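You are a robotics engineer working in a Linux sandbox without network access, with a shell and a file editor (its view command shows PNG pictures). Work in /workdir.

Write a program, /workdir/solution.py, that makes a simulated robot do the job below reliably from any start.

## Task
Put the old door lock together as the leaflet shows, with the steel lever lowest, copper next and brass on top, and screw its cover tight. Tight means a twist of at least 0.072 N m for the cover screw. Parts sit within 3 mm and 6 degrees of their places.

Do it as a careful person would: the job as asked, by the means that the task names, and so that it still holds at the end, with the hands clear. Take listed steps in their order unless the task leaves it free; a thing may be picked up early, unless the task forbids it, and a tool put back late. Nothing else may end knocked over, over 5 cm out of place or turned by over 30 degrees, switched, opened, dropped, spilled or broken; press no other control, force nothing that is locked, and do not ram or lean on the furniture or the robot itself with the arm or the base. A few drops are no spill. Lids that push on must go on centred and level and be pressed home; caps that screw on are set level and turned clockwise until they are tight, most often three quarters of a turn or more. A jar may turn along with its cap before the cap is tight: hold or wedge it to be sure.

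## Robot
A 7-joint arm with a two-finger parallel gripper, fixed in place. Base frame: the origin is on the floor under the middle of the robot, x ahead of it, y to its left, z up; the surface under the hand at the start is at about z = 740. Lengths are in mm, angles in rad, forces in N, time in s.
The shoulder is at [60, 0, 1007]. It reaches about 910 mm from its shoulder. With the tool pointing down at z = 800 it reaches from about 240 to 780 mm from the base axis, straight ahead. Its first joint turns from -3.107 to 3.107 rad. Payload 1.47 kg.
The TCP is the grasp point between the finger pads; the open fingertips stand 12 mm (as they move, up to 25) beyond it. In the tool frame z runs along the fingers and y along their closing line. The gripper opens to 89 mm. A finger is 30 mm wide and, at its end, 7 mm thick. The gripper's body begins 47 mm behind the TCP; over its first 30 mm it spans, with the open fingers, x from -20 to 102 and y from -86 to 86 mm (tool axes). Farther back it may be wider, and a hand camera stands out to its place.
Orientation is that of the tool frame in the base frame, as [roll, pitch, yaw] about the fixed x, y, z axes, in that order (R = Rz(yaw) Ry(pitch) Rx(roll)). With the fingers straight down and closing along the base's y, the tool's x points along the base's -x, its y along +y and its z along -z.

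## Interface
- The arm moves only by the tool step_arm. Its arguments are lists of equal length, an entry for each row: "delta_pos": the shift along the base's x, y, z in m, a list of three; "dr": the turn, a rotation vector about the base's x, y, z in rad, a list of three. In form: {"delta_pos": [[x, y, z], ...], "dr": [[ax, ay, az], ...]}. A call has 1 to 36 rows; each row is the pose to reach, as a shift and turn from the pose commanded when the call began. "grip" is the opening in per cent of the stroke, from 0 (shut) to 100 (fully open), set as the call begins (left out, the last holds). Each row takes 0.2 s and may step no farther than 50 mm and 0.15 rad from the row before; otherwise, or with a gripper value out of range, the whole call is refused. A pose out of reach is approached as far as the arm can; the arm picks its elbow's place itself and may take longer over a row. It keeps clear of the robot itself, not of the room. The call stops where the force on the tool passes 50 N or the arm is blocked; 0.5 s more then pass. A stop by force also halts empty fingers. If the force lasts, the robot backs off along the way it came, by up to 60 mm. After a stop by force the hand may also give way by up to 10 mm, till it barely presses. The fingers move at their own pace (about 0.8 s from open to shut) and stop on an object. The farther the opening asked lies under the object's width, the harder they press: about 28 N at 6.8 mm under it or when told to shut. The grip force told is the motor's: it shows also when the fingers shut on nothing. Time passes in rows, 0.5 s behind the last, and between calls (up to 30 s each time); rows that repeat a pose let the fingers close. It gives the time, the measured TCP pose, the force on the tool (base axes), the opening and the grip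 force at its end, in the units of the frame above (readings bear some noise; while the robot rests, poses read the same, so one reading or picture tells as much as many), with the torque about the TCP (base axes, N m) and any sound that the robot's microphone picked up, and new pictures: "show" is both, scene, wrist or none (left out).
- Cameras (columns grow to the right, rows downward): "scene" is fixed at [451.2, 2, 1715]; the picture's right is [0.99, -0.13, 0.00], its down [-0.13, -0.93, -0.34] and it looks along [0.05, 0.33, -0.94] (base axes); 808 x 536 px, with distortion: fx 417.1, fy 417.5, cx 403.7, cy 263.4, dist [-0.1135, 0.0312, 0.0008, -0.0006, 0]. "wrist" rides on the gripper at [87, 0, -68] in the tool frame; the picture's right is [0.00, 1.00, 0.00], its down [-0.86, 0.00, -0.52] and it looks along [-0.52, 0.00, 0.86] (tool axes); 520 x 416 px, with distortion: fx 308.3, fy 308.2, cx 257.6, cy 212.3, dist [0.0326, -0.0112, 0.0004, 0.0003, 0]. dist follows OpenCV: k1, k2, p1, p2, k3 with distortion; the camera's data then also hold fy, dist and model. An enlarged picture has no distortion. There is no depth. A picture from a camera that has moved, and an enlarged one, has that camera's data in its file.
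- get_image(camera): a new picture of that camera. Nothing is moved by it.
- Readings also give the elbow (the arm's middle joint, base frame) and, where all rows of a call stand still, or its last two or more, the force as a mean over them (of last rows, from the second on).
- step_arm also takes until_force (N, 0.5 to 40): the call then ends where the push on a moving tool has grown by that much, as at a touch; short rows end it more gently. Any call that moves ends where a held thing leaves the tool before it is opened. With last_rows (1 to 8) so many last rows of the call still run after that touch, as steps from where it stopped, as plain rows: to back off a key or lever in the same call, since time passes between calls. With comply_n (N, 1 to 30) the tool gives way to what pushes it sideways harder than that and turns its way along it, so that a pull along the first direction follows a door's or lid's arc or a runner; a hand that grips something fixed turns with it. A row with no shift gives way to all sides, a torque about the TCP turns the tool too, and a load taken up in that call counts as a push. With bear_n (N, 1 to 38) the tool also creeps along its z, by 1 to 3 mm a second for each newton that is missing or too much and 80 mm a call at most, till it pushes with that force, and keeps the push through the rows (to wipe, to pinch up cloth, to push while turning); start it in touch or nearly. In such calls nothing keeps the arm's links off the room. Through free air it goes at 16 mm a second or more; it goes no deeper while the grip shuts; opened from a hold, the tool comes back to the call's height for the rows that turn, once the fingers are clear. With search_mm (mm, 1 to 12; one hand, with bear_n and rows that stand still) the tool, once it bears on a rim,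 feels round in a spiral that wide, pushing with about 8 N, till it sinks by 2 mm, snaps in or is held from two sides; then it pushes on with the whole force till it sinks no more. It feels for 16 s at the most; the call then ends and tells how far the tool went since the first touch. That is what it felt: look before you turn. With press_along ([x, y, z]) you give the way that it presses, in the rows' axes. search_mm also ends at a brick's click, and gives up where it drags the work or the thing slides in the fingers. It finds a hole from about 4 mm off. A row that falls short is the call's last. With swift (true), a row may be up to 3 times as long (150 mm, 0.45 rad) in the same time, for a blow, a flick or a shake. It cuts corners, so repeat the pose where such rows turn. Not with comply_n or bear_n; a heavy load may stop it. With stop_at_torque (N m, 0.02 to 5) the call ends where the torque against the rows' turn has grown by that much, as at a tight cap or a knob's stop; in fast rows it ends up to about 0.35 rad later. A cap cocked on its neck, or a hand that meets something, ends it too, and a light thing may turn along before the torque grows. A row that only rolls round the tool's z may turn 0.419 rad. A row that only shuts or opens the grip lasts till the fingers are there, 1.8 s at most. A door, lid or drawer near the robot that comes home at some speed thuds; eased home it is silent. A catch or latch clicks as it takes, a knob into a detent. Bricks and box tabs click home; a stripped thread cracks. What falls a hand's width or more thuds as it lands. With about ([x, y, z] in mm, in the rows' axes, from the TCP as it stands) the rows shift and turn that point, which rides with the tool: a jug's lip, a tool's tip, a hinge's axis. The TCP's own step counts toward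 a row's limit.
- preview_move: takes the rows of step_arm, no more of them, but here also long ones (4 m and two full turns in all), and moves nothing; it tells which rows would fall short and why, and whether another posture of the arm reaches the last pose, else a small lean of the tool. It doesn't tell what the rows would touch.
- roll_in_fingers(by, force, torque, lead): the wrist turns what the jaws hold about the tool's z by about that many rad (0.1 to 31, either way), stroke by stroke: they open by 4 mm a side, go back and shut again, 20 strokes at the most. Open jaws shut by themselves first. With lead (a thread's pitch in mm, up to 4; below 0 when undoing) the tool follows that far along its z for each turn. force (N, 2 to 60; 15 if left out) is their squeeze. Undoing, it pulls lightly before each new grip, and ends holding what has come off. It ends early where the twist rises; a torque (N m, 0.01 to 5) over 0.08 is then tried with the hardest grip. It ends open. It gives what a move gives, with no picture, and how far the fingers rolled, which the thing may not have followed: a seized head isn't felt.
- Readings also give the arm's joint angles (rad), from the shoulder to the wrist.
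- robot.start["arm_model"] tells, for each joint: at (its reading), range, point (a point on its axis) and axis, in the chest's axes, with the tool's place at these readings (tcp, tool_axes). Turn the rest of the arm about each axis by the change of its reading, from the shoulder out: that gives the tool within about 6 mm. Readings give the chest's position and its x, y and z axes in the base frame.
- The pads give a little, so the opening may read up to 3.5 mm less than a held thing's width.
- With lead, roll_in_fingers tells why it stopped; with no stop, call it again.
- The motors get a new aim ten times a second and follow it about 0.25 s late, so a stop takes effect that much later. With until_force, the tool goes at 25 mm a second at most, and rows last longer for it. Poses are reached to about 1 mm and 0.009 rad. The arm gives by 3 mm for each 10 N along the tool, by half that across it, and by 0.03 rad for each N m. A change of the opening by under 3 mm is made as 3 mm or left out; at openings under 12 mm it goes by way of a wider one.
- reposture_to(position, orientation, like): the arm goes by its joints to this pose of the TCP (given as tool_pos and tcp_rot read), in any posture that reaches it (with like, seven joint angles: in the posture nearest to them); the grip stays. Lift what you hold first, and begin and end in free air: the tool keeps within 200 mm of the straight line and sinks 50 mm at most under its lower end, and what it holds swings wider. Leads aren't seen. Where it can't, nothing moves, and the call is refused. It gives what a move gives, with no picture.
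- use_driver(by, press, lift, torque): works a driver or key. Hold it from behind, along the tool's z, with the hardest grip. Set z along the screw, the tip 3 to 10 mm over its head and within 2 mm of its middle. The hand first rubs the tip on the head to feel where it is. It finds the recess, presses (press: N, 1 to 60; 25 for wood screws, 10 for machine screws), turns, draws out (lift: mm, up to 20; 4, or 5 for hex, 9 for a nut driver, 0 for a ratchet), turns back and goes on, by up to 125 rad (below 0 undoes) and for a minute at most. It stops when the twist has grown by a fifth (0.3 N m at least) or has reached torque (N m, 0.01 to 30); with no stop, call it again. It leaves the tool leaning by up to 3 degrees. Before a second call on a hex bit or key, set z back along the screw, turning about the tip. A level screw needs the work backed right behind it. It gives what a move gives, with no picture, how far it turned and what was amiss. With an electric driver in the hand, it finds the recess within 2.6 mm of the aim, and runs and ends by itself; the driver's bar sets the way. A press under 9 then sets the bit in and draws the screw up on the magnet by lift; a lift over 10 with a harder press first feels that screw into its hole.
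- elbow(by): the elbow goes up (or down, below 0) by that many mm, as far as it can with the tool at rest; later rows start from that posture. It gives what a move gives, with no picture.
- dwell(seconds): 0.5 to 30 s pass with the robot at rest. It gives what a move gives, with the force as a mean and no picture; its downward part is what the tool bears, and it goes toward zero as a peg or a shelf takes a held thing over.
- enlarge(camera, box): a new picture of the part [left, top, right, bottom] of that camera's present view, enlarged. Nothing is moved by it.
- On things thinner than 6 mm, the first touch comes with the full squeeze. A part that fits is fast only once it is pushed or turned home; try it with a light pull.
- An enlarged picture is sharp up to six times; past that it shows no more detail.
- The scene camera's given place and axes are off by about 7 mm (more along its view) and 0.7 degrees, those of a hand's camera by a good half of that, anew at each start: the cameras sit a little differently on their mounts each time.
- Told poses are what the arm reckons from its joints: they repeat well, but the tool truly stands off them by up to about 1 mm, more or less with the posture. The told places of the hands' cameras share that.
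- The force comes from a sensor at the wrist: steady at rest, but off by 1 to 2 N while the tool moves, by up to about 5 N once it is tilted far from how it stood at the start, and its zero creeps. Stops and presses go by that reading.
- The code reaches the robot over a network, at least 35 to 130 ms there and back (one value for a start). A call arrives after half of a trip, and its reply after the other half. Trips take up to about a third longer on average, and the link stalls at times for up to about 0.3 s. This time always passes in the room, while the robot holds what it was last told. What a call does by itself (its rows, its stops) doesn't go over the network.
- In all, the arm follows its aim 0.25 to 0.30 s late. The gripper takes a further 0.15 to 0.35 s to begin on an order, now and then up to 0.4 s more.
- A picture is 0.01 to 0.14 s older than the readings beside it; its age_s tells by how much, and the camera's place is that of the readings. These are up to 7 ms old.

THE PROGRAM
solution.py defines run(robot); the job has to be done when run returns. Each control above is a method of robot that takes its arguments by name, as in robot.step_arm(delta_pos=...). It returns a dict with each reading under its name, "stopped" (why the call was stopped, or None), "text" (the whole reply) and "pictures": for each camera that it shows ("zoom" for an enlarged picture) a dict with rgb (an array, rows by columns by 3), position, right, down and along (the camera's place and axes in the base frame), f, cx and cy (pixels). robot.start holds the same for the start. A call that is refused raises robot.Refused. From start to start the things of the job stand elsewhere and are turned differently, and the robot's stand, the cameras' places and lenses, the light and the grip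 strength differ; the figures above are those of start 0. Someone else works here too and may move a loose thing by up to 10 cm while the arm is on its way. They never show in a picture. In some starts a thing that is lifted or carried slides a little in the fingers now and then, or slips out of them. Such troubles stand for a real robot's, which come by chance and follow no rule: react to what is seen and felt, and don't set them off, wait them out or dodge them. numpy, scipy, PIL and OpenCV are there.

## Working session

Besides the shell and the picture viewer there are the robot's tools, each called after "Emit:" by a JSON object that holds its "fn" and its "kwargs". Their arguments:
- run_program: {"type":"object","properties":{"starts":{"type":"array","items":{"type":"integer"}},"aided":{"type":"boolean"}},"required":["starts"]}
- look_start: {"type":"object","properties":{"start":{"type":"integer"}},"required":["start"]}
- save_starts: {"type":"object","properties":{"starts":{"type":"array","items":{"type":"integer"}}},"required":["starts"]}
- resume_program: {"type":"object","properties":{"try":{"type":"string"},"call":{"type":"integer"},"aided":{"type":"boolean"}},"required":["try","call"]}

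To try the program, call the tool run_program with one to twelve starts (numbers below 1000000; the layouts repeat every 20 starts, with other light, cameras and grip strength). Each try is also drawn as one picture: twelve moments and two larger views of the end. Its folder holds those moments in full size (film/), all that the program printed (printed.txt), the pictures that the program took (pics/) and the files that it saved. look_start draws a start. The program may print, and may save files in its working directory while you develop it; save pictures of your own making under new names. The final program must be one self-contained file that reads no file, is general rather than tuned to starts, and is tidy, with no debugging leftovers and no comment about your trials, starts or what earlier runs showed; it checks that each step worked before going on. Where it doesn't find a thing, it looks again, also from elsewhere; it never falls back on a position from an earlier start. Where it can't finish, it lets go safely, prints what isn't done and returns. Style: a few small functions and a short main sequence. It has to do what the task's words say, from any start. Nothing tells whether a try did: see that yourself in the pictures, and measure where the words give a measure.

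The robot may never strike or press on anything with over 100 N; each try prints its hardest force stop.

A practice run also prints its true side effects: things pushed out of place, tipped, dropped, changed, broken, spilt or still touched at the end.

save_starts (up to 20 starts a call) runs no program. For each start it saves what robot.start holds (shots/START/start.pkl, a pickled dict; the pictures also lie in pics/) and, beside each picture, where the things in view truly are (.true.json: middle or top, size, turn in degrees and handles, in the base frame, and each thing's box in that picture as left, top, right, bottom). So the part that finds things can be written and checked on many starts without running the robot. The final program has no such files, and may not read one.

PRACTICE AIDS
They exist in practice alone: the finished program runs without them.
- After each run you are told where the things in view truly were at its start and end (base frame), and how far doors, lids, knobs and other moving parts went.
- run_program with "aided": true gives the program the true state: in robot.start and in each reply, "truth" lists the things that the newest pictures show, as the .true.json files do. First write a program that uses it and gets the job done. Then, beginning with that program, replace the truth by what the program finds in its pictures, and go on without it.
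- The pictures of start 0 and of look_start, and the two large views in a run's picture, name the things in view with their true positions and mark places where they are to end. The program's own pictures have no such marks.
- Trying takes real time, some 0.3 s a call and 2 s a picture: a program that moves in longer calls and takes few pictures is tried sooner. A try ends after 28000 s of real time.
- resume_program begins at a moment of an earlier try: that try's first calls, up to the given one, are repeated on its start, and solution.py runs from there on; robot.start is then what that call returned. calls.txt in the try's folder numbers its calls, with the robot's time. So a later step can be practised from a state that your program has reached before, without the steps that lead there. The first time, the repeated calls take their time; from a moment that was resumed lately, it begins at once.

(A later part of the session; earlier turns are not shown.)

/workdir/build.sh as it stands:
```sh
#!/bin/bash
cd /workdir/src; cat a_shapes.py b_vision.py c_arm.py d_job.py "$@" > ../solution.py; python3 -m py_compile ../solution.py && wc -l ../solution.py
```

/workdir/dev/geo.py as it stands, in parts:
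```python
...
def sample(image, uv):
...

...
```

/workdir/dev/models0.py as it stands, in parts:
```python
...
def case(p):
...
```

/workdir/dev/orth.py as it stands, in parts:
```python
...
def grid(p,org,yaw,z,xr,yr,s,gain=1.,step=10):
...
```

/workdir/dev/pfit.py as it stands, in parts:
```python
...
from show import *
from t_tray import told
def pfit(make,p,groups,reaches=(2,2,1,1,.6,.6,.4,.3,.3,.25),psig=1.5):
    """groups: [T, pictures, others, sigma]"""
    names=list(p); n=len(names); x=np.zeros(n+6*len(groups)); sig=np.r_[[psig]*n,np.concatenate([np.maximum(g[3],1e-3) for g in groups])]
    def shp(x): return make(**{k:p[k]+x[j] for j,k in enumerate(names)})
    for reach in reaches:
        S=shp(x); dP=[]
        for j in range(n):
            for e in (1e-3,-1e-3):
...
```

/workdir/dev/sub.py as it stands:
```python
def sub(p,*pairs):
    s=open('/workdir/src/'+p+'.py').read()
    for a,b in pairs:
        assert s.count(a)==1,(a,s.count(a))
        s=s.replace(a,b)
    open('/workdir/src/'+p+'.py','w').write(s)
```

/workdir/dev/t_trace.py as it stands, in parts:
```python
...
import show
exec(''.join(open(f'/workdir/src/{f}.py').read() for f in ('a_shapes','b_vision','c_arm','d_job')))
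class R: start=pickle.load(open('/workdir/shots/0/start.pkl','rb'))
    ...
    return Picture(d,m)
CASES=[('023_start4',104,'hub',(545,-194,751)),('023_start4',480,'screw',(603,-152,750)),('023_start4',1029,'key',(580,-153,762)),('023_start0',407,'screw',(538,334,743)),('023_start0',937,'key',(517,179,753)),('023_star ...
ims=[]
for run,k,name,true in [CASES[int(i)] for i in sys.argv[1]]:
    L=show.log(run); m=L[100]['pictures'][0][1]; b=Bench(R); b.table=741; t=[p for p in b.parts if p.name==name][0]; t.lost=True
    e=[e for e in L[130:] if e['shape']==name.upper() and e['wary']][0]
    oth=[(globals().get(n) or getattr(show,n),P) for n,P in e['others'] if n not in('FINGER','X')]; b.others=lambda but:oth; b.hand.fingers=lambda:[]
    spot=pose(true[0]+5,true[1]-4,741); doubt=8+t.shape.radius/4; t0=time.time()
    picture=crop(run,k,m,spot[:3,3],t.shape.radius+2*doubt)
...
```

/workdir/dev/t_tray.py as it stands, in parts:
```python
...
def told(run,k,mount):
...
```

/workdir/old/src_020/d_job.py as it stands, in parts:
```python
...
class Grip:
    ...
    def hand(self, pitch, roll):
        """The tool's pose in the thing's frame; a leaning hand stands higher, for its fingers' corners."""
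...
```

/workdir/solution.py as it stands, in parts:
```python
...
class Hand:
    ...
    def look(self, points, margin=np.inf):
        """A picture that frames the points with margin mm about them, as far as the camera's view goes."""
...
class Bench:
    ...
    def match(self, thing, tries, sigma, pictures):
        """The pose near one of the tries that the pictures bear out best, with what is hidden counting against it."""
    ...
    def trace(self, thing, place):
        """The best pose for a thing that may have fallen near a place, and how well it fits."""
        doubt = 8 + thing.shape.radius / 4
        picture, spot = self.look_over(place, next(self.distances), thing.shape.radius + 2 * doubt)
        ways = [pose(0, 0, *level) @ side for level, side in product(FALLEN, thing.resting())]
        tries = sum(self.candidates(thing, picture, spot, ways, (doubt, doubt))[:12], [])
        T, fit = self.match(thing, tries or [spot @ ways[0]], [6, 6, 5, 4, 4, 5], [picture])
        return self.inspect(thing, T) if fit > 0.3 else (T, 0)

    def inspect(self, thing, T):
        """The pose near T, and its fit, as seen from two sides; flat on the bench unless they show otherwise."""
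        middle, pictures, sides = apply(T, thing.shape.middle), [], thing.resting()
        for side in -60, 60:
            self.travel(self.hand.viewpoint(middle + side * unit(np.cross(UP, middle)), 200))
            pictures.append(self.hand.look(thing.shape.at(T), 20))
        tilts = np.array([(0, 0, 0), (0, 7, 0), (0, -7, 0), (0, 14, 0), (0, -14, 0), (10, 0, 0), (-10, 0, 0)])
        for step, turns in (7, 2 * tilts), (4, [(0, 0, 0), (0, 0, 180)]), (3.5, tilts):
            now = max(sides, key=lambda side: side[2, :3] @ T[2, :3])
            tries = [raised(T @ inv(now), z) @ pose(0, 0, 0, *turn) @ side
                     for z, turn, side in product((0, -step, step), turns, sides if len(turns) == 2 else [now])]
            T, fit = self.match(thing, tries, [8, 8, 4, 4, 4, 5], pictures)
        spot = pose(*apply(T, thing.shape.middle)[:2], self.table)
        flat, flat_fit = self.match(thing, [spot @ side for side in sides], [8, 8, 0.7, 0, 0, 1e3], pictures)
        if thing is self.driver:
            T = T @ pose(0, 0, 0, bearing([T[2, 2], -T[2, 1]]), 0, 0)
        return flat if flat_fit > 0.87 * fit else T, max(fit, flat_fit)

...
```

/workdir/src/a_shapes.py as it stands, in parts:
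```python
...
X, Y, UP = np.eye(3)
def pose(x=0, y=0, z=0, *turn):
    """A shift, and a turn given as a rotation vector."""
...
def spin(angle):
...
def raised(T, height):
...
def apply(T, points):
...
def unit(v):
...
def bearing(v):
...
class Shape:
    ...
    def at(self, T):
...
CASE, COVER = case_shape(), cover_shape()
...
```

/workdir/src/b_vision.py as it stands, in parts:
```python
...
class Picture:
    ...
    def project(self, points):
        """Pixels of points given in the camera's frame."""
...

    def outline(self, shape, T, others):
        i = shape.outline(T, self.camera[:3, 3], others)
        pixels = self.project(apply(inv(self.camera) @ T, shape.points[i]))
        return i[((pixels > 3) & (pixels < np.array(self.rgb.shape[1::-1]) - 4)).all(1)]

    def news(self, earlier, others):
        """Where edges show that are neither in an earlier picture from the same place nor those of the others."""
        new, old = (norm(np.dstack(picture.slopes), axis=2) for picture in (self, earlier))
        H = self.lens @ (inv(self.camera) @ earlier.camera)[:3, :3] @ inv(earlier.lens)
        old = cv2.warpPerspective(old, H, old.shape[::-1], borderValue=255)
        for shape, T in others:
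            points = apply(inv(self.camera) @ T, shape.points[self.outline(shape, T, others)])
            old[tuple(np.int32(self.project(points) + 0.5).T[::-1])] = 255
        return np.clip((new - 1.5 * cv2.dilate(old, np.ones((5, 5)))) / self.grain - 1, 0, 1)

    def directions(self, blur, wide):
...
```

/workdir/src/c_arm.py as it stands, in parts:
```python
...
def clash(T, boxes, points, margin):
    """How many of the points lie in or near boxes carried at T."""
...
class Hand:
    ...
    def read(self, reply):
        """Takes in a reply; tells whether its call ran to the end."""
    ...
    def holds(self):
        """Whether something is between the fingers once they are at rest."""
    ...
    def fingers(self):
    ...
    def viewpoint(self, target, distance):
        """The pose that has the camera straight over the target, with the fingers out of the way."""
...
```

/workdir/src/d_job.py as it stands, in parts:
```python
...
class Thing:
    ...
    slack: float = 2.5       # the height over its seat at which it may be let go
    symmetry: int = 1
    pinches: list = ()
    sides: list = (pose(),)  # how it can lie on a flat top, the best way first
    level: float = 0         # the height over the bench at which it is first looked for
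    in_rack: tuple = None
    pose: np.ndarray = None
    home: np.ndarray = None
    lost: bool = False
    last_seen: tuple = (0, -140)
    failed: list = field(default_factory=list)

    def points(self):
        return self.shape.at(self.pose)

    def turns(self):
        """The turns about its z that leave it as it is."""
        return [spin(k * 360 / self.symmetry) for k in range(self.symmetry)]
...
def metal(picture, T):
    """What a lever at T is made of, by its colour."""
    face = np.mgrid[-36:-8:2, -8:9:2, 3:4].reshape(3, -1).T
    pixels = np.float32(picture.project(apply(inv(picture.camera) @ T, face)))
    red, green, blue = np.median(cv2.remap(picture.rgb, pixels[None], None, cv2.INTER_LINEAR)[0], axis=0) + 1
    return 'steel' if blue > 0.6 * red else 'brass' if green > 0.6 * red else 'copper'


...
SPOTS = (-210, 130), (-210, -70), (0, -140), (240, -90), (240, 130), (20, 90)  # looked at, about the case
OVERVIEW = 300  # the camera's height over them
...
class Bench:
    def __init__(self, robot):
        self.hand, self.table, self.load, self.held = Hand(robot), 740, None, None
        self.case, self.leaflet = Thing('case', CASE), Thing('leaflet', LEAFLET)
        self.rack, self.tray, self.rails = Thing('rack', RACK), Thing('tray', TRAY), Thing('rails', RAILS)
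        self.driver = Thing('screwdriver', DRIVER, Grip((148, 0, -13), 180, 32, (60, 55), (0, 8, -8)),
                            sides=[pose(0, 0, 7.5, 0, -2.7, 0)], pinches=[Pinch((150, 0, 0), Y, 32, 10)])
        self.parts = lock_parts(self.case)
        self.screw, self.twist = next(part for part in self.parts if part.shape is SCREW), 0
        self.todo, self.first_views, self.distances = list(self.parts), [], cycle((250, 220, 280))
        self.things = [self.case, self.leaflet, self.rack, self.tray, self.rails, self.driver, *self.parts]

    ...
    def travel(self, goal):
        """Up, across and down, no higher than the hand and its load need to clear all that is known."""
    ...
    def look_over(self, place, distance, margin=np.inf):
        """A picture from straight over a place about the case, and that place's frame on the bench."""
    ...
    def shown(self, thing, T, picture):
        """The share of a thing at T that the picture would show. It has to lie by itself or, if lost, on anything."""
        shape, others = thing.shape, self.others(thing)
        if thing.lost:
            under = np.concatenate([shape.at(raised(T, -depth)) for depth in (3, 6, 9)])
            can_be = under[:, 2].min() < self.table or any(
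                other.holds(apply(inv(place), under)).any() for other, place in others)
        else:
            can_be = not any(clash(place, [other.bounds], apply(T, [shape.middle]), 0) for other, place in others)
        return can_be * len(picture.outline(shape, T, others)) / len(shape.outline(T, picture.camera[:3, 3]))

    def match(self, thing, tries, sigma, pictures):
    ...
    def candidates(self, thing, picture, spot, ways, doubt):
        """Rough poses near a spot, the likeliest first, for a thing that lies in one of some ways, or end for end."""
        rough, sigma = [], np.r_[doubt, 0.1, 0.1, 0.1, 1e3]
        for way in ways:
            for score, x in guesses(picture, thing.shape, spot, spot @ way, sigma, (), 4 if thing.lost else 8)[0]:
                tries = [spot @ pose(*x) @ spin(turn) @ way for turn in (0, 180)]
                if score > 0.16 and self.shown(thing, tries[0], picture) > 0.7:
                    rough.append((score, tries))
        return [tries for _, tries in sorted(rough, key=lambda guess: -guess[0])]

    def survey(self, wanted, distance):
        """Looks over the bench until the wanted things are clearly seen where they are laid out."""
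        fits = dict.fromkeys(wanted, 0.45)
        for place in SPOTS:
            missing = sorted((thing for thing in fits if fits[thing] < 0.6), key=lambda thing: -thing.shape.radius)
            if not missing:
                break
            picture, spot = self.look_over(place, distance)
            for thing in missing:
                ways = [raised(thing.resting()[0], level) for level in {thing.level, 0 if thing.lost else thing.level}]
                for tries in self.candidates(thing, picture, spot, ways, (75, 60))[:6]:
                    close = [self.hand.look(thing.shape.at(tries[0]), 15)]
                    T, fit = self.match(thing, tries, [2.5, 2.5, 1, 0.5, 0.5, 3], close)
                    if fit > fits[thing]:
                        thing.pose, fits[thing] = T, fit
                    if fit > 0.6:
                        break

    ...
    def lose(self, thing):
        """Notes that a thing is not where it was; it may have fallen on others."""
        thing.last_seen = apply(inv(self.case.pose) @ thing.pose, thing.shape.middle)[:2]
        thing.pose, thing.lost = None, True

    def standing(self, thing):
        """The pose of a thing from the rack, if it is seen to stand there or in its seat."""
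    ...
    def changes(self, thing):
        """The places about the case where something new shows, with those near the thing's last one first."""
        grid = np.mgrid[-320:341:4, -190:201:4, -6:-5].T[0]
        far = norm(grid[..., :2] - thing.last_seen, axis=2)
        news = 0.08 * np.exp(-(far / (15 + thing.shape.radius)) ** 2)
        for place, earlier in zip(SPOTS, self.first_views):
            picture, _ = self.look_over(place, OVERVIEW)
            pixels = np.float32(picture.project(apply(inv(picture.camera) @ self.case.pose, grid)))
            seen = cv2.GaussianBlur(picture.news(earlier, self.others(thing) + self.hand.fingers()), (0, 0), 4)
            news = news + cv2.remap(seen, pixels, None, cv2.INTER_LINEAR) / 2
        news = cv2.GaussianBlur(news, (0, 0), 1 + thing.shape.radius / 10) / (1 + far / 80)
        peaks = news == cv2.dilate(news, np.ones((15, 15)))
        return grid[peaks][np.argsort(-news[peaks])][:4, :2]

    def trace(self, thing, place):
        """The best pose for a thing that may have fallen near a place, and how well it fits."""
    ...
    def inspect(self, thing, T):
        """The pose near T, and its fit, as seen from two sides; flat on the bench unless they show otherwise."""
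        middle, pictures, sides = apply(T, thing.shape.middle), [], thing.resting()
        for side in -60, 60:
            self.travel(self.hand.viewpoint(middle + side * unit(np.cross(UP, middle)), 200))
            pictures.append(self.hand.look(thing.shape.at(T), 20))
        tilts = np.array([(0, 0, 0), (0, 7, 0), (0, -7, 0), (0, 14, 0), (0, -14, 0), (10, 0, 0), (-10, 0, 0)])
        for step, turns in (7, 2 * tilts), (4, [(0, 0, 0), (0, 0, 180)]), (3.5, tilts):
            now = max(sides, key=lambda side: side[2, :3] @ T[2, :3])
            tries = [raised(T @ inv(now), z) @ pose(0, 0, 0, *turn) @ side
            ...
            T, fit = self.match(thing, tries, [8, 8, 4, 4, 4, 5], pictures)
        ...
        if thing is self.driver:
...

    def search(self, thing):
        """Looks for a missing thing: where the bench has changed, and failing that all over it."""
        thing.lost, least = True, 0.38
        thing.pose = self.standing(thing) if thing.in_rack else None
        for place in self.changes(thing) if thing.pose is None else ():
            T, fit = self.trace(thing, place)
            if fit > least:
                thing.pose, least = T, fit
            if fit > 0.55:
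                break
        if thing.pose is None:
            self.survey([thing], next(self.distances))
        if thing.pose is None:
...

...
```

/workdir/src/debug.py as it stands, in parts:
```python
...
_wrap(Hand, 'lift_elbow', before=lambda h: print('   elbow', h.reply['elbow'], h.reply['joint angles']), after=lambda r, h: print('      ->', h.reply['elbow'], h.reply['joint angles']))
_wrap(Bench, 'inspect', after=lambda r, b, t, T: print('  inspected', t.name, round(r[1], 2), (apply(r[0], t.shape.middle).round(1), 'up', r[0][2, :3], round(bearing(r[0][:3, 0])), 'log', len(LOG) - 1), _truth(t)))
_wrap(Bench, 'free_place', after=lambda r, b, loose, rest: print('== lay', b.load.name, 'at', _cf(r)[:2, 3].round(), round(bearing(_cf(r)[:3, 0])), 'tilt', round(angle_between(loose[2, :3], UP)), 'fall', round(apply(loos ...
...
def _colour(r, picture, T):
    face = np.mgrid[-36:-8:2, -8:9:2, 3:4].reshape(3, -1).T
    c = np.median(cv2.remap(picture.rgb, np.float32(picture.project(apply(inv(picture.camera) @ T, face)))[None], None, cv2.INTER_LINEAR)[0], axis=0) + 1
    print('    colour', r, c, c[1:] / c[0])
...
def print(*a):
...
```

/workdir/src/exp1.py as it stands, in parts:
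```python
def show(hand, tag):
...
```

View /workdir/pics/a.png

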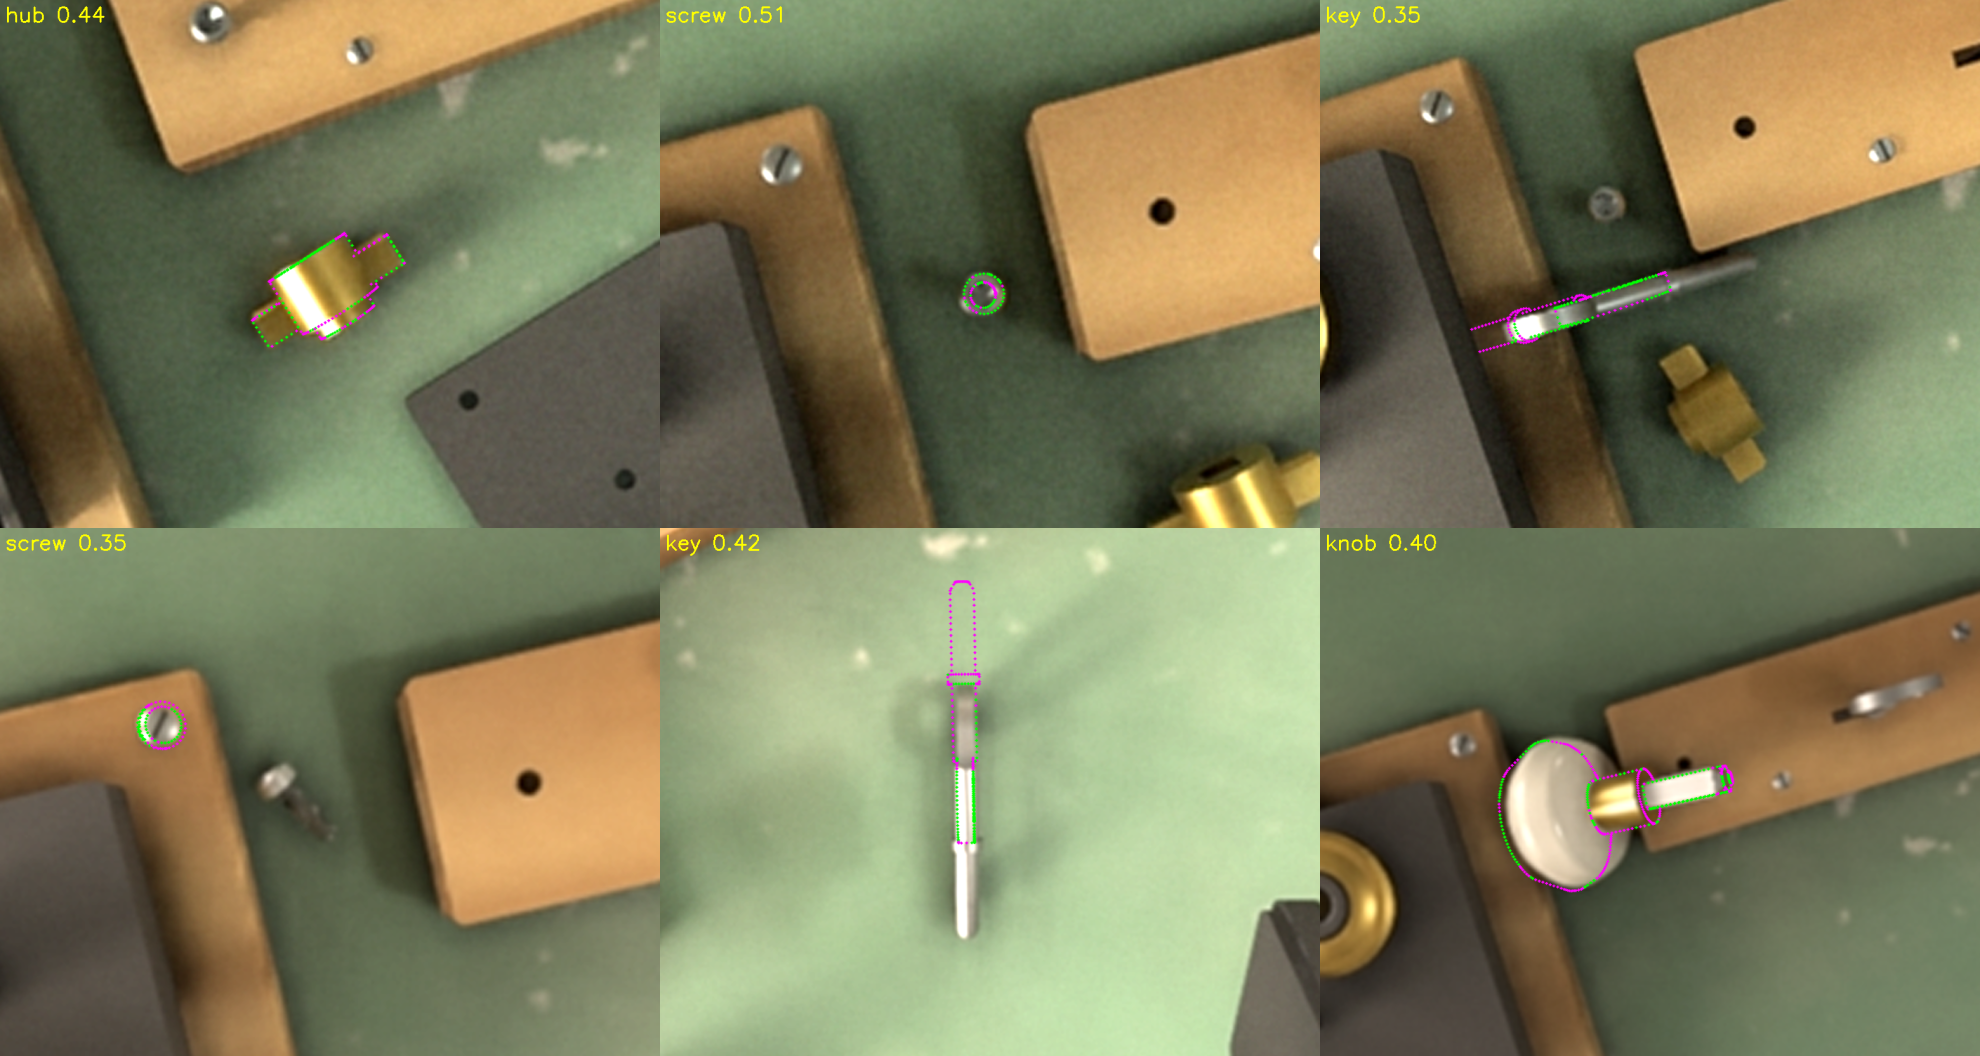

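```bash
cd /workdir/dev; python3 - <<'E'
from sub import sub
sub('d_job',
("    lost: bool = False\n",""),
("self.todo, self.first_views, self.distances = list(self.parts), [], cycle((250, 220, 280))","self.todo, self.distances = list(self.parts), cycle((250, 220, 280))\n        self.first_views, self.news = [], []"),
('''        """The share of a thing at T that the picture would show. It has to lie by itself or, if lost, on anything."""
        shape, others = thing.shape, self.others(thing)
        if thing.lost:
            under = np.concatenate([shape.at(raised(T, -depth)) for depth in (3, 6, 9)])
            can_be = under[:, 2].min() < self.table or any(
                other.holds(apply(inv(place), under)).any() for other, place in others)
        else:
            can_be = not any(clash(place, [other.bounds], apply(T, [shape.middle]), 0) for other, place in others)
        return can_be * len(picture.outline(shape, T, others)) / len(shape.outline(T, picture.camera[:3, 3]))
''','''        """The share of a thing at T that the picture would show, times how likely it is to be there at all.

        A thing that is laid out lies by itself; one that has fallen rests on something, where the bench has changed.
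        """
        shape, others = thing.shape, self.others(thing)
        if self.news:
            under = np.concatenate([shape.at(raised(T, -depth)) for depth in (3, 6, 9)])
            rests = under[:, 2].min() < self.table or any(
                other.holds(apply(inv(place), under)).any() for other, place in others)
            likely = rests * min(1, 0.4 + 0.8 * max(view.sample(news, shape.at(T)).mean() for view, news in self.news))
        else:
            likely = not any(clash(place, [other.bounds], apply(T, [shape.middle]), 0) for other, place in others)
        return likely * len(picture.outline(shape, T, others)) / len(shape.outline(T, picture.camera[:3, 3]))
'''),
("(), 4 if thing.lost else 8)[0]","(), 4 if self.news else 8)[0]"),
("self.shown(thing, tries[0], picture) > 0.7:\n                    rough.append((score, tries))","(shown := self.shown(thing, tries[0], picture)) > 0.65:\n                    rough.append((score * shown, tries))"),
("for level in {thing.level, 0 if thing.lost else thing.level}]","for level in {thing.level, 0}]"),
('''        """Notes that a thing is not where it was; it may have fallen on others."""
        thing.last_seen = apply(inv(self.case.pose) @ thing.pose, thing.shape.middle)[:2]
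        thing.pose, thing.lost = None, True
''','''        """Notes that a thing is not where it was."""
        thing.pose, thing.last_seen = None, apply(inv(self.case.pose) @ thing.pose, thing.shape.middle)[:2]
'''),
('''        far = norm(grid[..., :2] - thing.last_seen, axis=2)
        news = 0.08 * np.exp(-(far / (15 + thing.shape.radius)) ** 2)
        for place, earlier in zip(SPOTS, self.first_views):
            picture, _ = self.look_over(place, OVERVIEW)
            pixels = np.float32(picture.project(apply(inv(picture.camera) @ self.case.pose, grid)))
            seen = cv2.GaussianBlur(picture.news(earlier, self.others(thing) + self.hand.fingers()), (0, 0), 4)
            news = news + cv2.remap(seen, pixels, None, cv2.INTER_LINEAR) / 2
        news = cv2.GaussianBlur(news, (0, 0), 1 + thing.shape.radius / 10) / (1 + far / 80)
        peaks = news == cv2.dilate(news, np.ones((15, 15)))
        return grid[peaks][np.argsort(-news[peaks])][:4, :2]
''','''        for place, earlier in zip(SPOTS, self.first_views):
            view, _ = self.look_over(place, OVERVIEW)
            self.news.append((view, view.news(earlier, self.others(thing) + self.hand.fingers())))
        seen = np.max([view.sample(news, apply(self.case.pose, grid)) for view, news in self.news], axis=0)
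        seen = cv2.GaussianBlur(seen, (0, 0), 1 + thing.shape.radius / 10)
        seen /= 1 + norm(grid[..., :2] - thing.last_seen, axis=2) / 80
        peaks = (seen == cv2.dilate(seen, np.ones((15, 15)))) & (seen > 0.02)
        return grid[peaks][np.argsort(-seen[peaks])][:4, :2]
'''),
('''        for side in -60, 60:
            self.travel(self.hand.viewpoint(middle + side * unit(np.cross(UP, middle)), 200))
''','''        lengthwise = spin(bearing(T[:3, np.argmax(thing.shape.high - thing.shape.low)]))
        for side in -60, 60:
            self.travel(self.hand.viewpoint(middle + side * lengthwise[:3, 1], 200))
'''),
('''        thing.lost, least = True, 0.38
        thing.pose = self.standing(thing) if thing.in_rack else None
        for place in self.changes(thing) if thing.pose is None else ():
            T, fit = self.trace(thing, place)
            if fit > least:
                thing.pose, least = T, fit
            if fit > 0.55:
                break
        if thing.pose is None:
''','''        thing.pose, least = self.standing(thing) if thing.in_rack else None, 0.38
        try:
            for place in self.changes(thing) if thing.pose is None else ():
                T, fit = self.trace(thing, place)
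                if fit > least:
                    thing.pose, least = T, fit
                if fit > 0.5:
                    break
        finally:
            self.news = []
        if thing.pose is None:
'''),
('''    pixels = np.float32(picture.project(apply(inv(picture.camera) @ T, face)))
    red, green, blue = np.median(cv2.remap(picture.rgb, pixels[None], None, cv2.INTER_LINEAR)[0], axis=0) + 1
''','''    red, green, blue = np.median(picture.sample(picture.rgb, apply(T, face))[0], axis=0) + 1
'''))
sub('b_vision',
('''        return np.clip((new - 1.5 * cv2.dilate(old, np.ones((5, 5)))) / self.grain - 1, 0, 1)
''','''        return cv2.dilate(np.clip((new - 1.5 * cv2.dilate(old, np.ones((5, 5)))) / self.grain - 1, 0, 1), np.ones((5, 5)))
'''),
('''    def outline(self, shape, T, others):
''','''    def sample(self, image, points):
        """What an image, laid over this picture, has at some points of the base frame."""
        pixels = np.float32(self.project(apply(inv(self.camera), points)))
        return cv2.remap(image, np.array(pixels, ndmin=3), None, cv2.INTER_LINEAR)

    def outline(self, shape, T, others):
'''))
E
python3 - <<'E'
s=open('/workdir/dev/t_trace.py').read()
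s=s.replace("CASES=[('023_start4',104,'hub',(545,-194,751)),","VIEWS={1:[(574,261),(565,270),(582,279),(557,287)],2:[(1083,574),(1091,565),(1101,582),(1099,557)],4:[(819,560),(827,552),(836,577),(844,569)],5:[(560,327),(552,319),(569,310)]}\nCASES=[('023_start4',104,'hub',(545,-194,751)),")
s=s.replace("for run,k,name,true in [CASES[int(i)] for i in sys.argv[1]]:","for n in map(int,sys.argv[1]):\n    run,k,name,true=CASES[n]")
s=s.replace("; t.lost=True","")
s=s.replace("    spot=pose(true[0]+5,true[1]-4,741); doubt","""    from t_tray import told
    b.case.pose=[P for s_,P in oth if s_ is CASE][0]; b.first_views=[Picture.__new__(Picture) for _ in VIEWS[n]]
    def load(k):
        p=Picture.__new__(Picture); p.__dict__=told(run,k,m).__dict__; return p
    b.first_views=[load(q) for _,q in VIEWS[n]]; it=iter(VIEWS[n]); b.look_over=lambda *a:(load(next(it)[0]),None)
    b.hand.width=88.8; t.last_seen=apply(inv(b.case.pose),true)[:2]+[15,10]
    P=b.changes(t); print('changes',P.tolist(),'true',apply(inv(b.case.pose),true).round())
    spot=b.case.pose@pose(*P[0],-21); doubt""")
open('/workdir/dev/t_trace.py','w').write(s)
E
python3 t_trace.py 1245
```

```text
changes [[120, 34], [-28, -34], [224, -54], [312, -54]] true [118.  32. -12.]
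screw 15 [0, 0, 0, 0, 1, 1, 1, 1, 14, 16, 14, 23]
    0.49 [ 602. -153.  752.] (603, -152, 750) [-0.   -0.01 -1.  ] 9s 2s
changes [[120, -2]] true [118.   9.   0.]
key 36 [9, 6, 10, 3, 9, 6, 16, 19, 6, 19, 5, 11]
    0.36 [ 579. -151.  766.] (580, -153, 762) [-0.98 -0.01  0.19] 24s 5s
changes [[212, -66], [60, -14]] true [204. -78.  -8.]
key 24 [22, 2, 3, 18, 19, 23, 28, 14, 5, 5, 4, 18]
    0.43 [540. 189. 754.] (517, 179, 753) [1.   0.03 0.03] 23s 5s
changes [[128, 38], [252, 70]] true [134.  34.  13.]
knob 158 [3, 3, 19, 3, 19, 4, 3, 3, 0, 20, 0, 0]
    0.45 [546. 307. 776.] (546, 308, 774) [-0.94  0.01 -0.33] 36s 7s
```

View /workdir/pics/a.png

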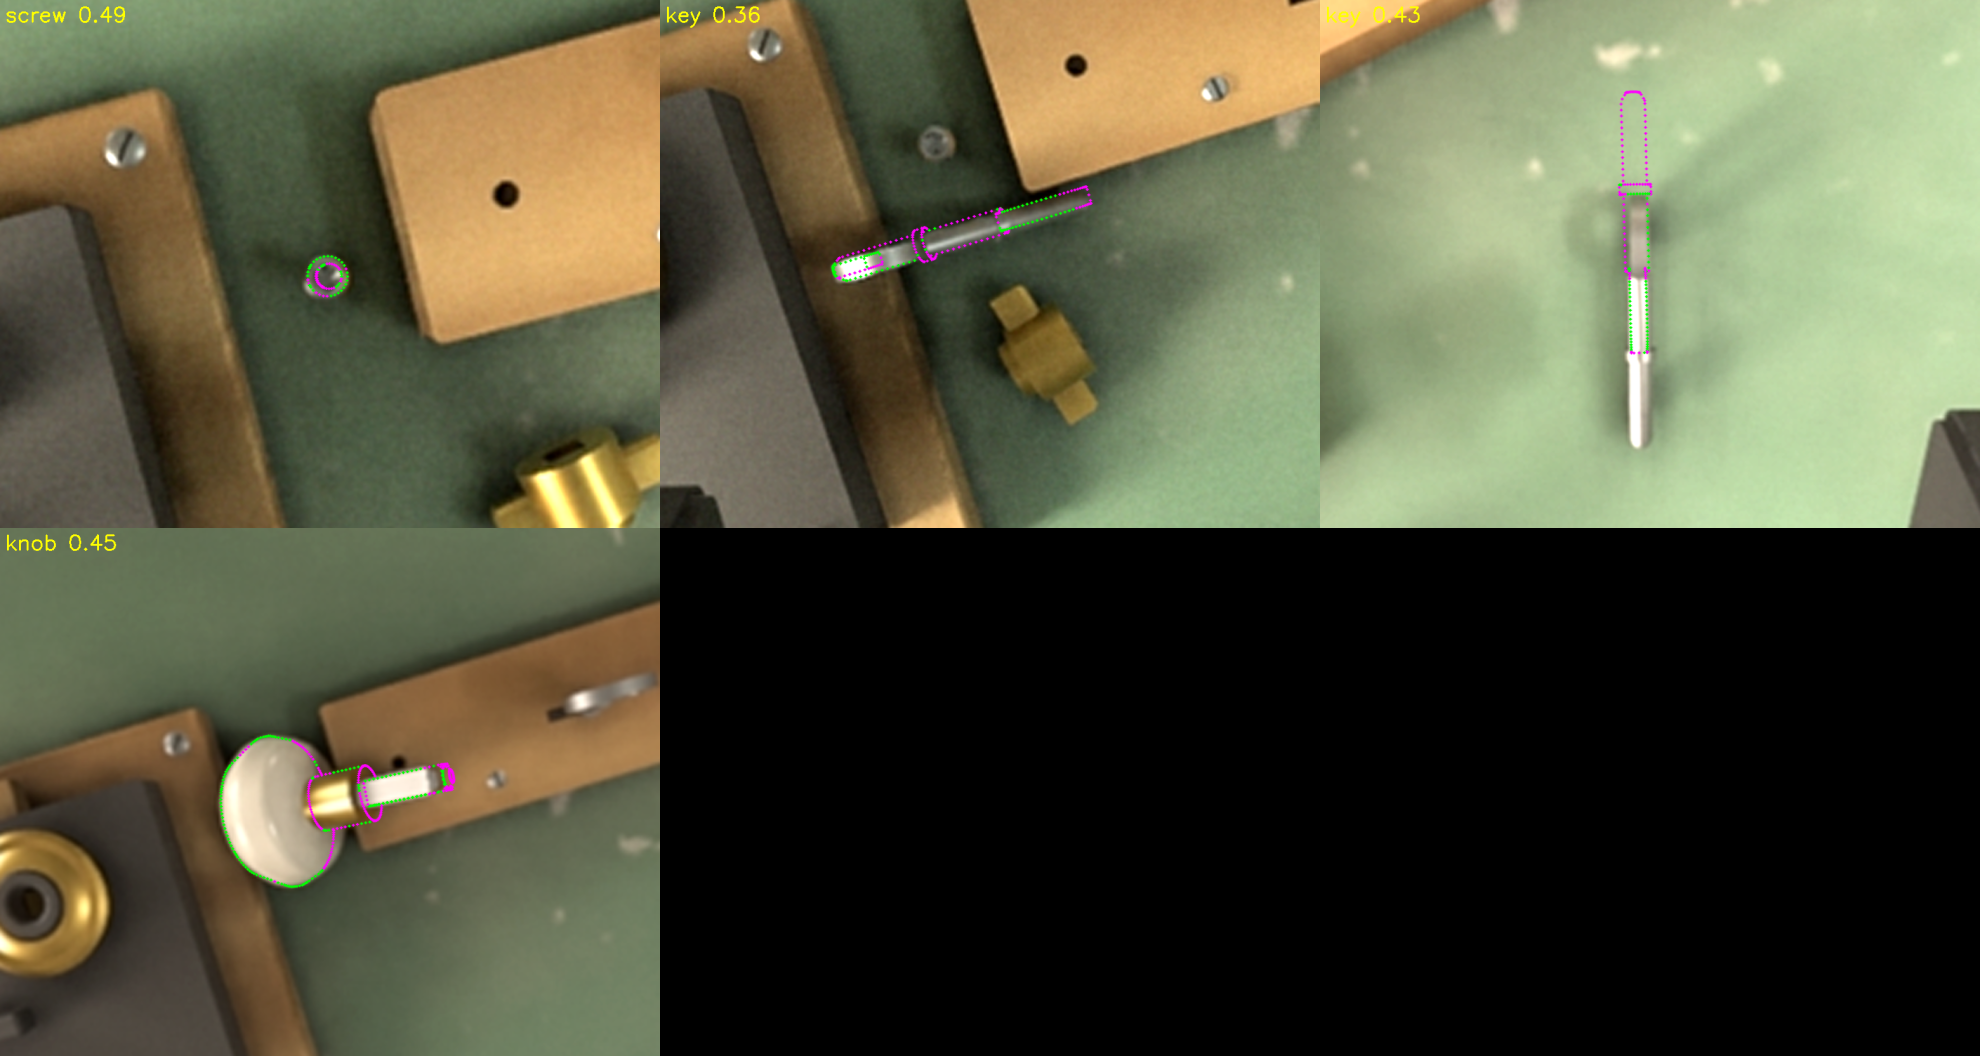

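```bash
cd /workdir/dev; python3 - <<'E'
from sub import sub
sub('d_job',
("min(1, 0.4 + 0.8 * max(view","min(1, 0.3 + 0.85 * max(view"),
("return self.inspect(thing, T) if fit > 0.3 else (T, 0)","return self.inspect(thing, T, tries) if fit > 0.27 else (T, 0)"),
('''    def inspect(self, thing, T):
        """The pose near T, and its fit, as seen from two sides; flat on the bench unless they show otherwise."""''',
'''    def inspect(self, thing, T, rivals):
        """A pose near T or its rivals, and its fit, seen from two sides; flat on the bench unless they show otherwise."""'''),
("""            pictures.append(self.hand.look(thing.shape.at(T), 20))
""","""            pictures.append(self.hand.look([middle], thing.shape.radius + 20))
        T, _ = self.match(thing, [T, *rivals], [8, 8, 4, 4, 4, 5], pictures)
"""))
sub('debug',("after=lambda r, b, t, T: print('  inspected'","after=lambda r, b, t, *a: print('  inspected'"),
("c = np.median(cv2.remap(picture.rgb, np.float32(picture.project(apply(inv(picture.camera) @ T, face)))[None], None, cv2.INTER_LINEAR)[0], axis=0) + 1","c = np.median(picture.sample(picture.rgb, apply(T, face))[0], axis=0) + 1"))
E
cd ..; ./build.sh debug.py; python3 -m pyflakes solution.py 2>/dev/null | head; cd dev; time python3 t_plan.py 2 key screw knob | tail -n +13
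```

```text
1457 ../solution.py
screw side 0 [-0.99  0.    0.11]
     pinch w8.6 play 9 tip [-2.  0. 26.] pitch 27 roll -0 | cost 258 tilt 83 fall -0 lean 27 rest 83 at [160. -20.] -40 1.0s 3.1s
     pinch w8.6 play 9 tip [-10.   0.  12.] pitch 63 roll 72 | STOW cost 70 lean -20 roll 106 1.0s
     WORK w8.6 play 9 tip [ 0.  0. 13.] pitch 0 roll -58
screw side 1 [0. 0. 1.]
     WORK w8.6 play 9 tip [ 0.  0. 13.] pitch 0 roll -62
screw side 2 [ 0.  0. -1.]
     pinch w5 play 9 tip [ 0.  0. 10.] pitch 0 roll -71 | cost 329 tilt 126 fall 1 lean 54 rest 83 at [220. -60.] 0 3.0s 4.5s
     pinch w8.6 play 9 tip [-10.   0.  12.] pitch 63 roll 119 | STOW cost 70 lean -20 roll 106 1.0s
     WORK w8.6 play 9 tip [ 0.  0. 13.] pitch 0 roll -58
key side 0 [ 0.01 -1.   -0.05]
     pinch w28 play 9 tip [ 0. -5. 61.] pitch 27 roll -60 | cost 259 tilt 93 fall 0 lean 27 rest 93 at [200. -40.] 0 0.1s 5.7s
     pinch w28 play 9 tip [ 0. -4. 46.] pitch -27 roll 23 | STOW cost 132 lean 66 roll 24 0.1s
     WORK w4 play 9 tip [ 0.  0. 48.] pitch 0 roll 113
key side 1 [ 0.01  1.   -0.05]
     pinch w28 play 9 tip [ 0. 11. 46.] pitch 63 roll -61 | cost 365 tilt 21 fall 0 lean -51 rest 93 at [260. -20.] 120 0.1s 4.7s
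     pinch w28 play 9 tip [  0. -11.  46.] pitch 63 roll -34 | STOW cost 65 lean -30 roll -157 0.1s
     WORK w4 play 9 tip [ 0.  0. 48.] pitch 0 roll 113
key side 2 [-0.98  0.    0.21]
     pinch w4 play 9 tip [-1.  0. 46.] pitch 36 roll -13 | STOW cost 88 lean -42 roll 111 0.2s
     WORK w4 play 9 tip [ 0.  0. 48.] pitch 0 roll 113
key side 3 [1.   0.   0.03]
     pinch w6 play 9 tip [-4.  0. 35.] pitch 0 roll 153 | cost 578 tilt 88 fall 0 lean 0 rest 88 at [220. 140.] 0 0.1s 2.8s
     pinch w4 play 9 tip [ 4.  0. 48.] pitch 63 roll -73 | STOW cost 53 lean -25 roll -66 0.1s
     WORK w4 play 9 tip [ 0.  0. 48.] pitch 0 roll 113
knob side 0 [-0.94  0.    0.35]
     pinch w50.4 play 9 tip [-2.  7. 51.] pitch -18 roll -65 | STOW cost 103 lean 51 roll 44 2.1s
     WORK w50.4 play 9 tip [ 0.  0. 50.] pitch 0 roll 29
knob side 1 [-0.9   0.27  0.34]
     pinch w50.4 play 9 tip [ 9. -2. 64.] pitch 27 roll 5 | cost 261 tilt 70 fall 0 lean 27 rest 70 at [280. -40.] 20 1.8s 2.9s
     pinch w50.4 play 9 tip [ 0.  2. 52.] pitch 63 roll 103 | STOW cost 15 lean -7 roll 14 2.2s
     WORK w50.4 play 9 tip [ 0.  0. 50.] pitch 0 roll 29
knob side 2 [-0.68  0.66  0.33]
     pinch w50.4 play 9 tip [-0.  0. 48.] pitch 45 roll -29 | STOW cost 54 lean -25 roll 88 1.9s
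     WORK w50.4 play 9 tip [ 0.  0. 50.] pitch 0 roll 29
knob side 3 [-0.27  0.9   0.34]
     pinch w50.4 play 9 tip [-0.  2. 52.] pitch 63 roll -77 | STOW cost 16 lean -7 roll 43 1.7s
     WORK w50.4 play 9 tip [ 0.  0. 50.] pitch 0 roll 29
knob side 4 [ 0.  0. -1.]
     pinch w17.8 play 9 tip [ 9.  0. 33.] pitch -36 roll 139 | cost 283 tilt 78 fall 0 lean 66 rest 70 at [260. -60.] 20 2.0s 5.3s
     pinch w50.4 play 9 tip [ 1.  0. 48.] pitch 45 roll 142 | STOW cost 51 lean -25 roll -61 1.7s
     WORK w50.4 play 9 tip [ 0.  0. 50.] pitch 0 roll 29
real	0m50.939s
user	0m51.018s
sys	0m0.109s
```

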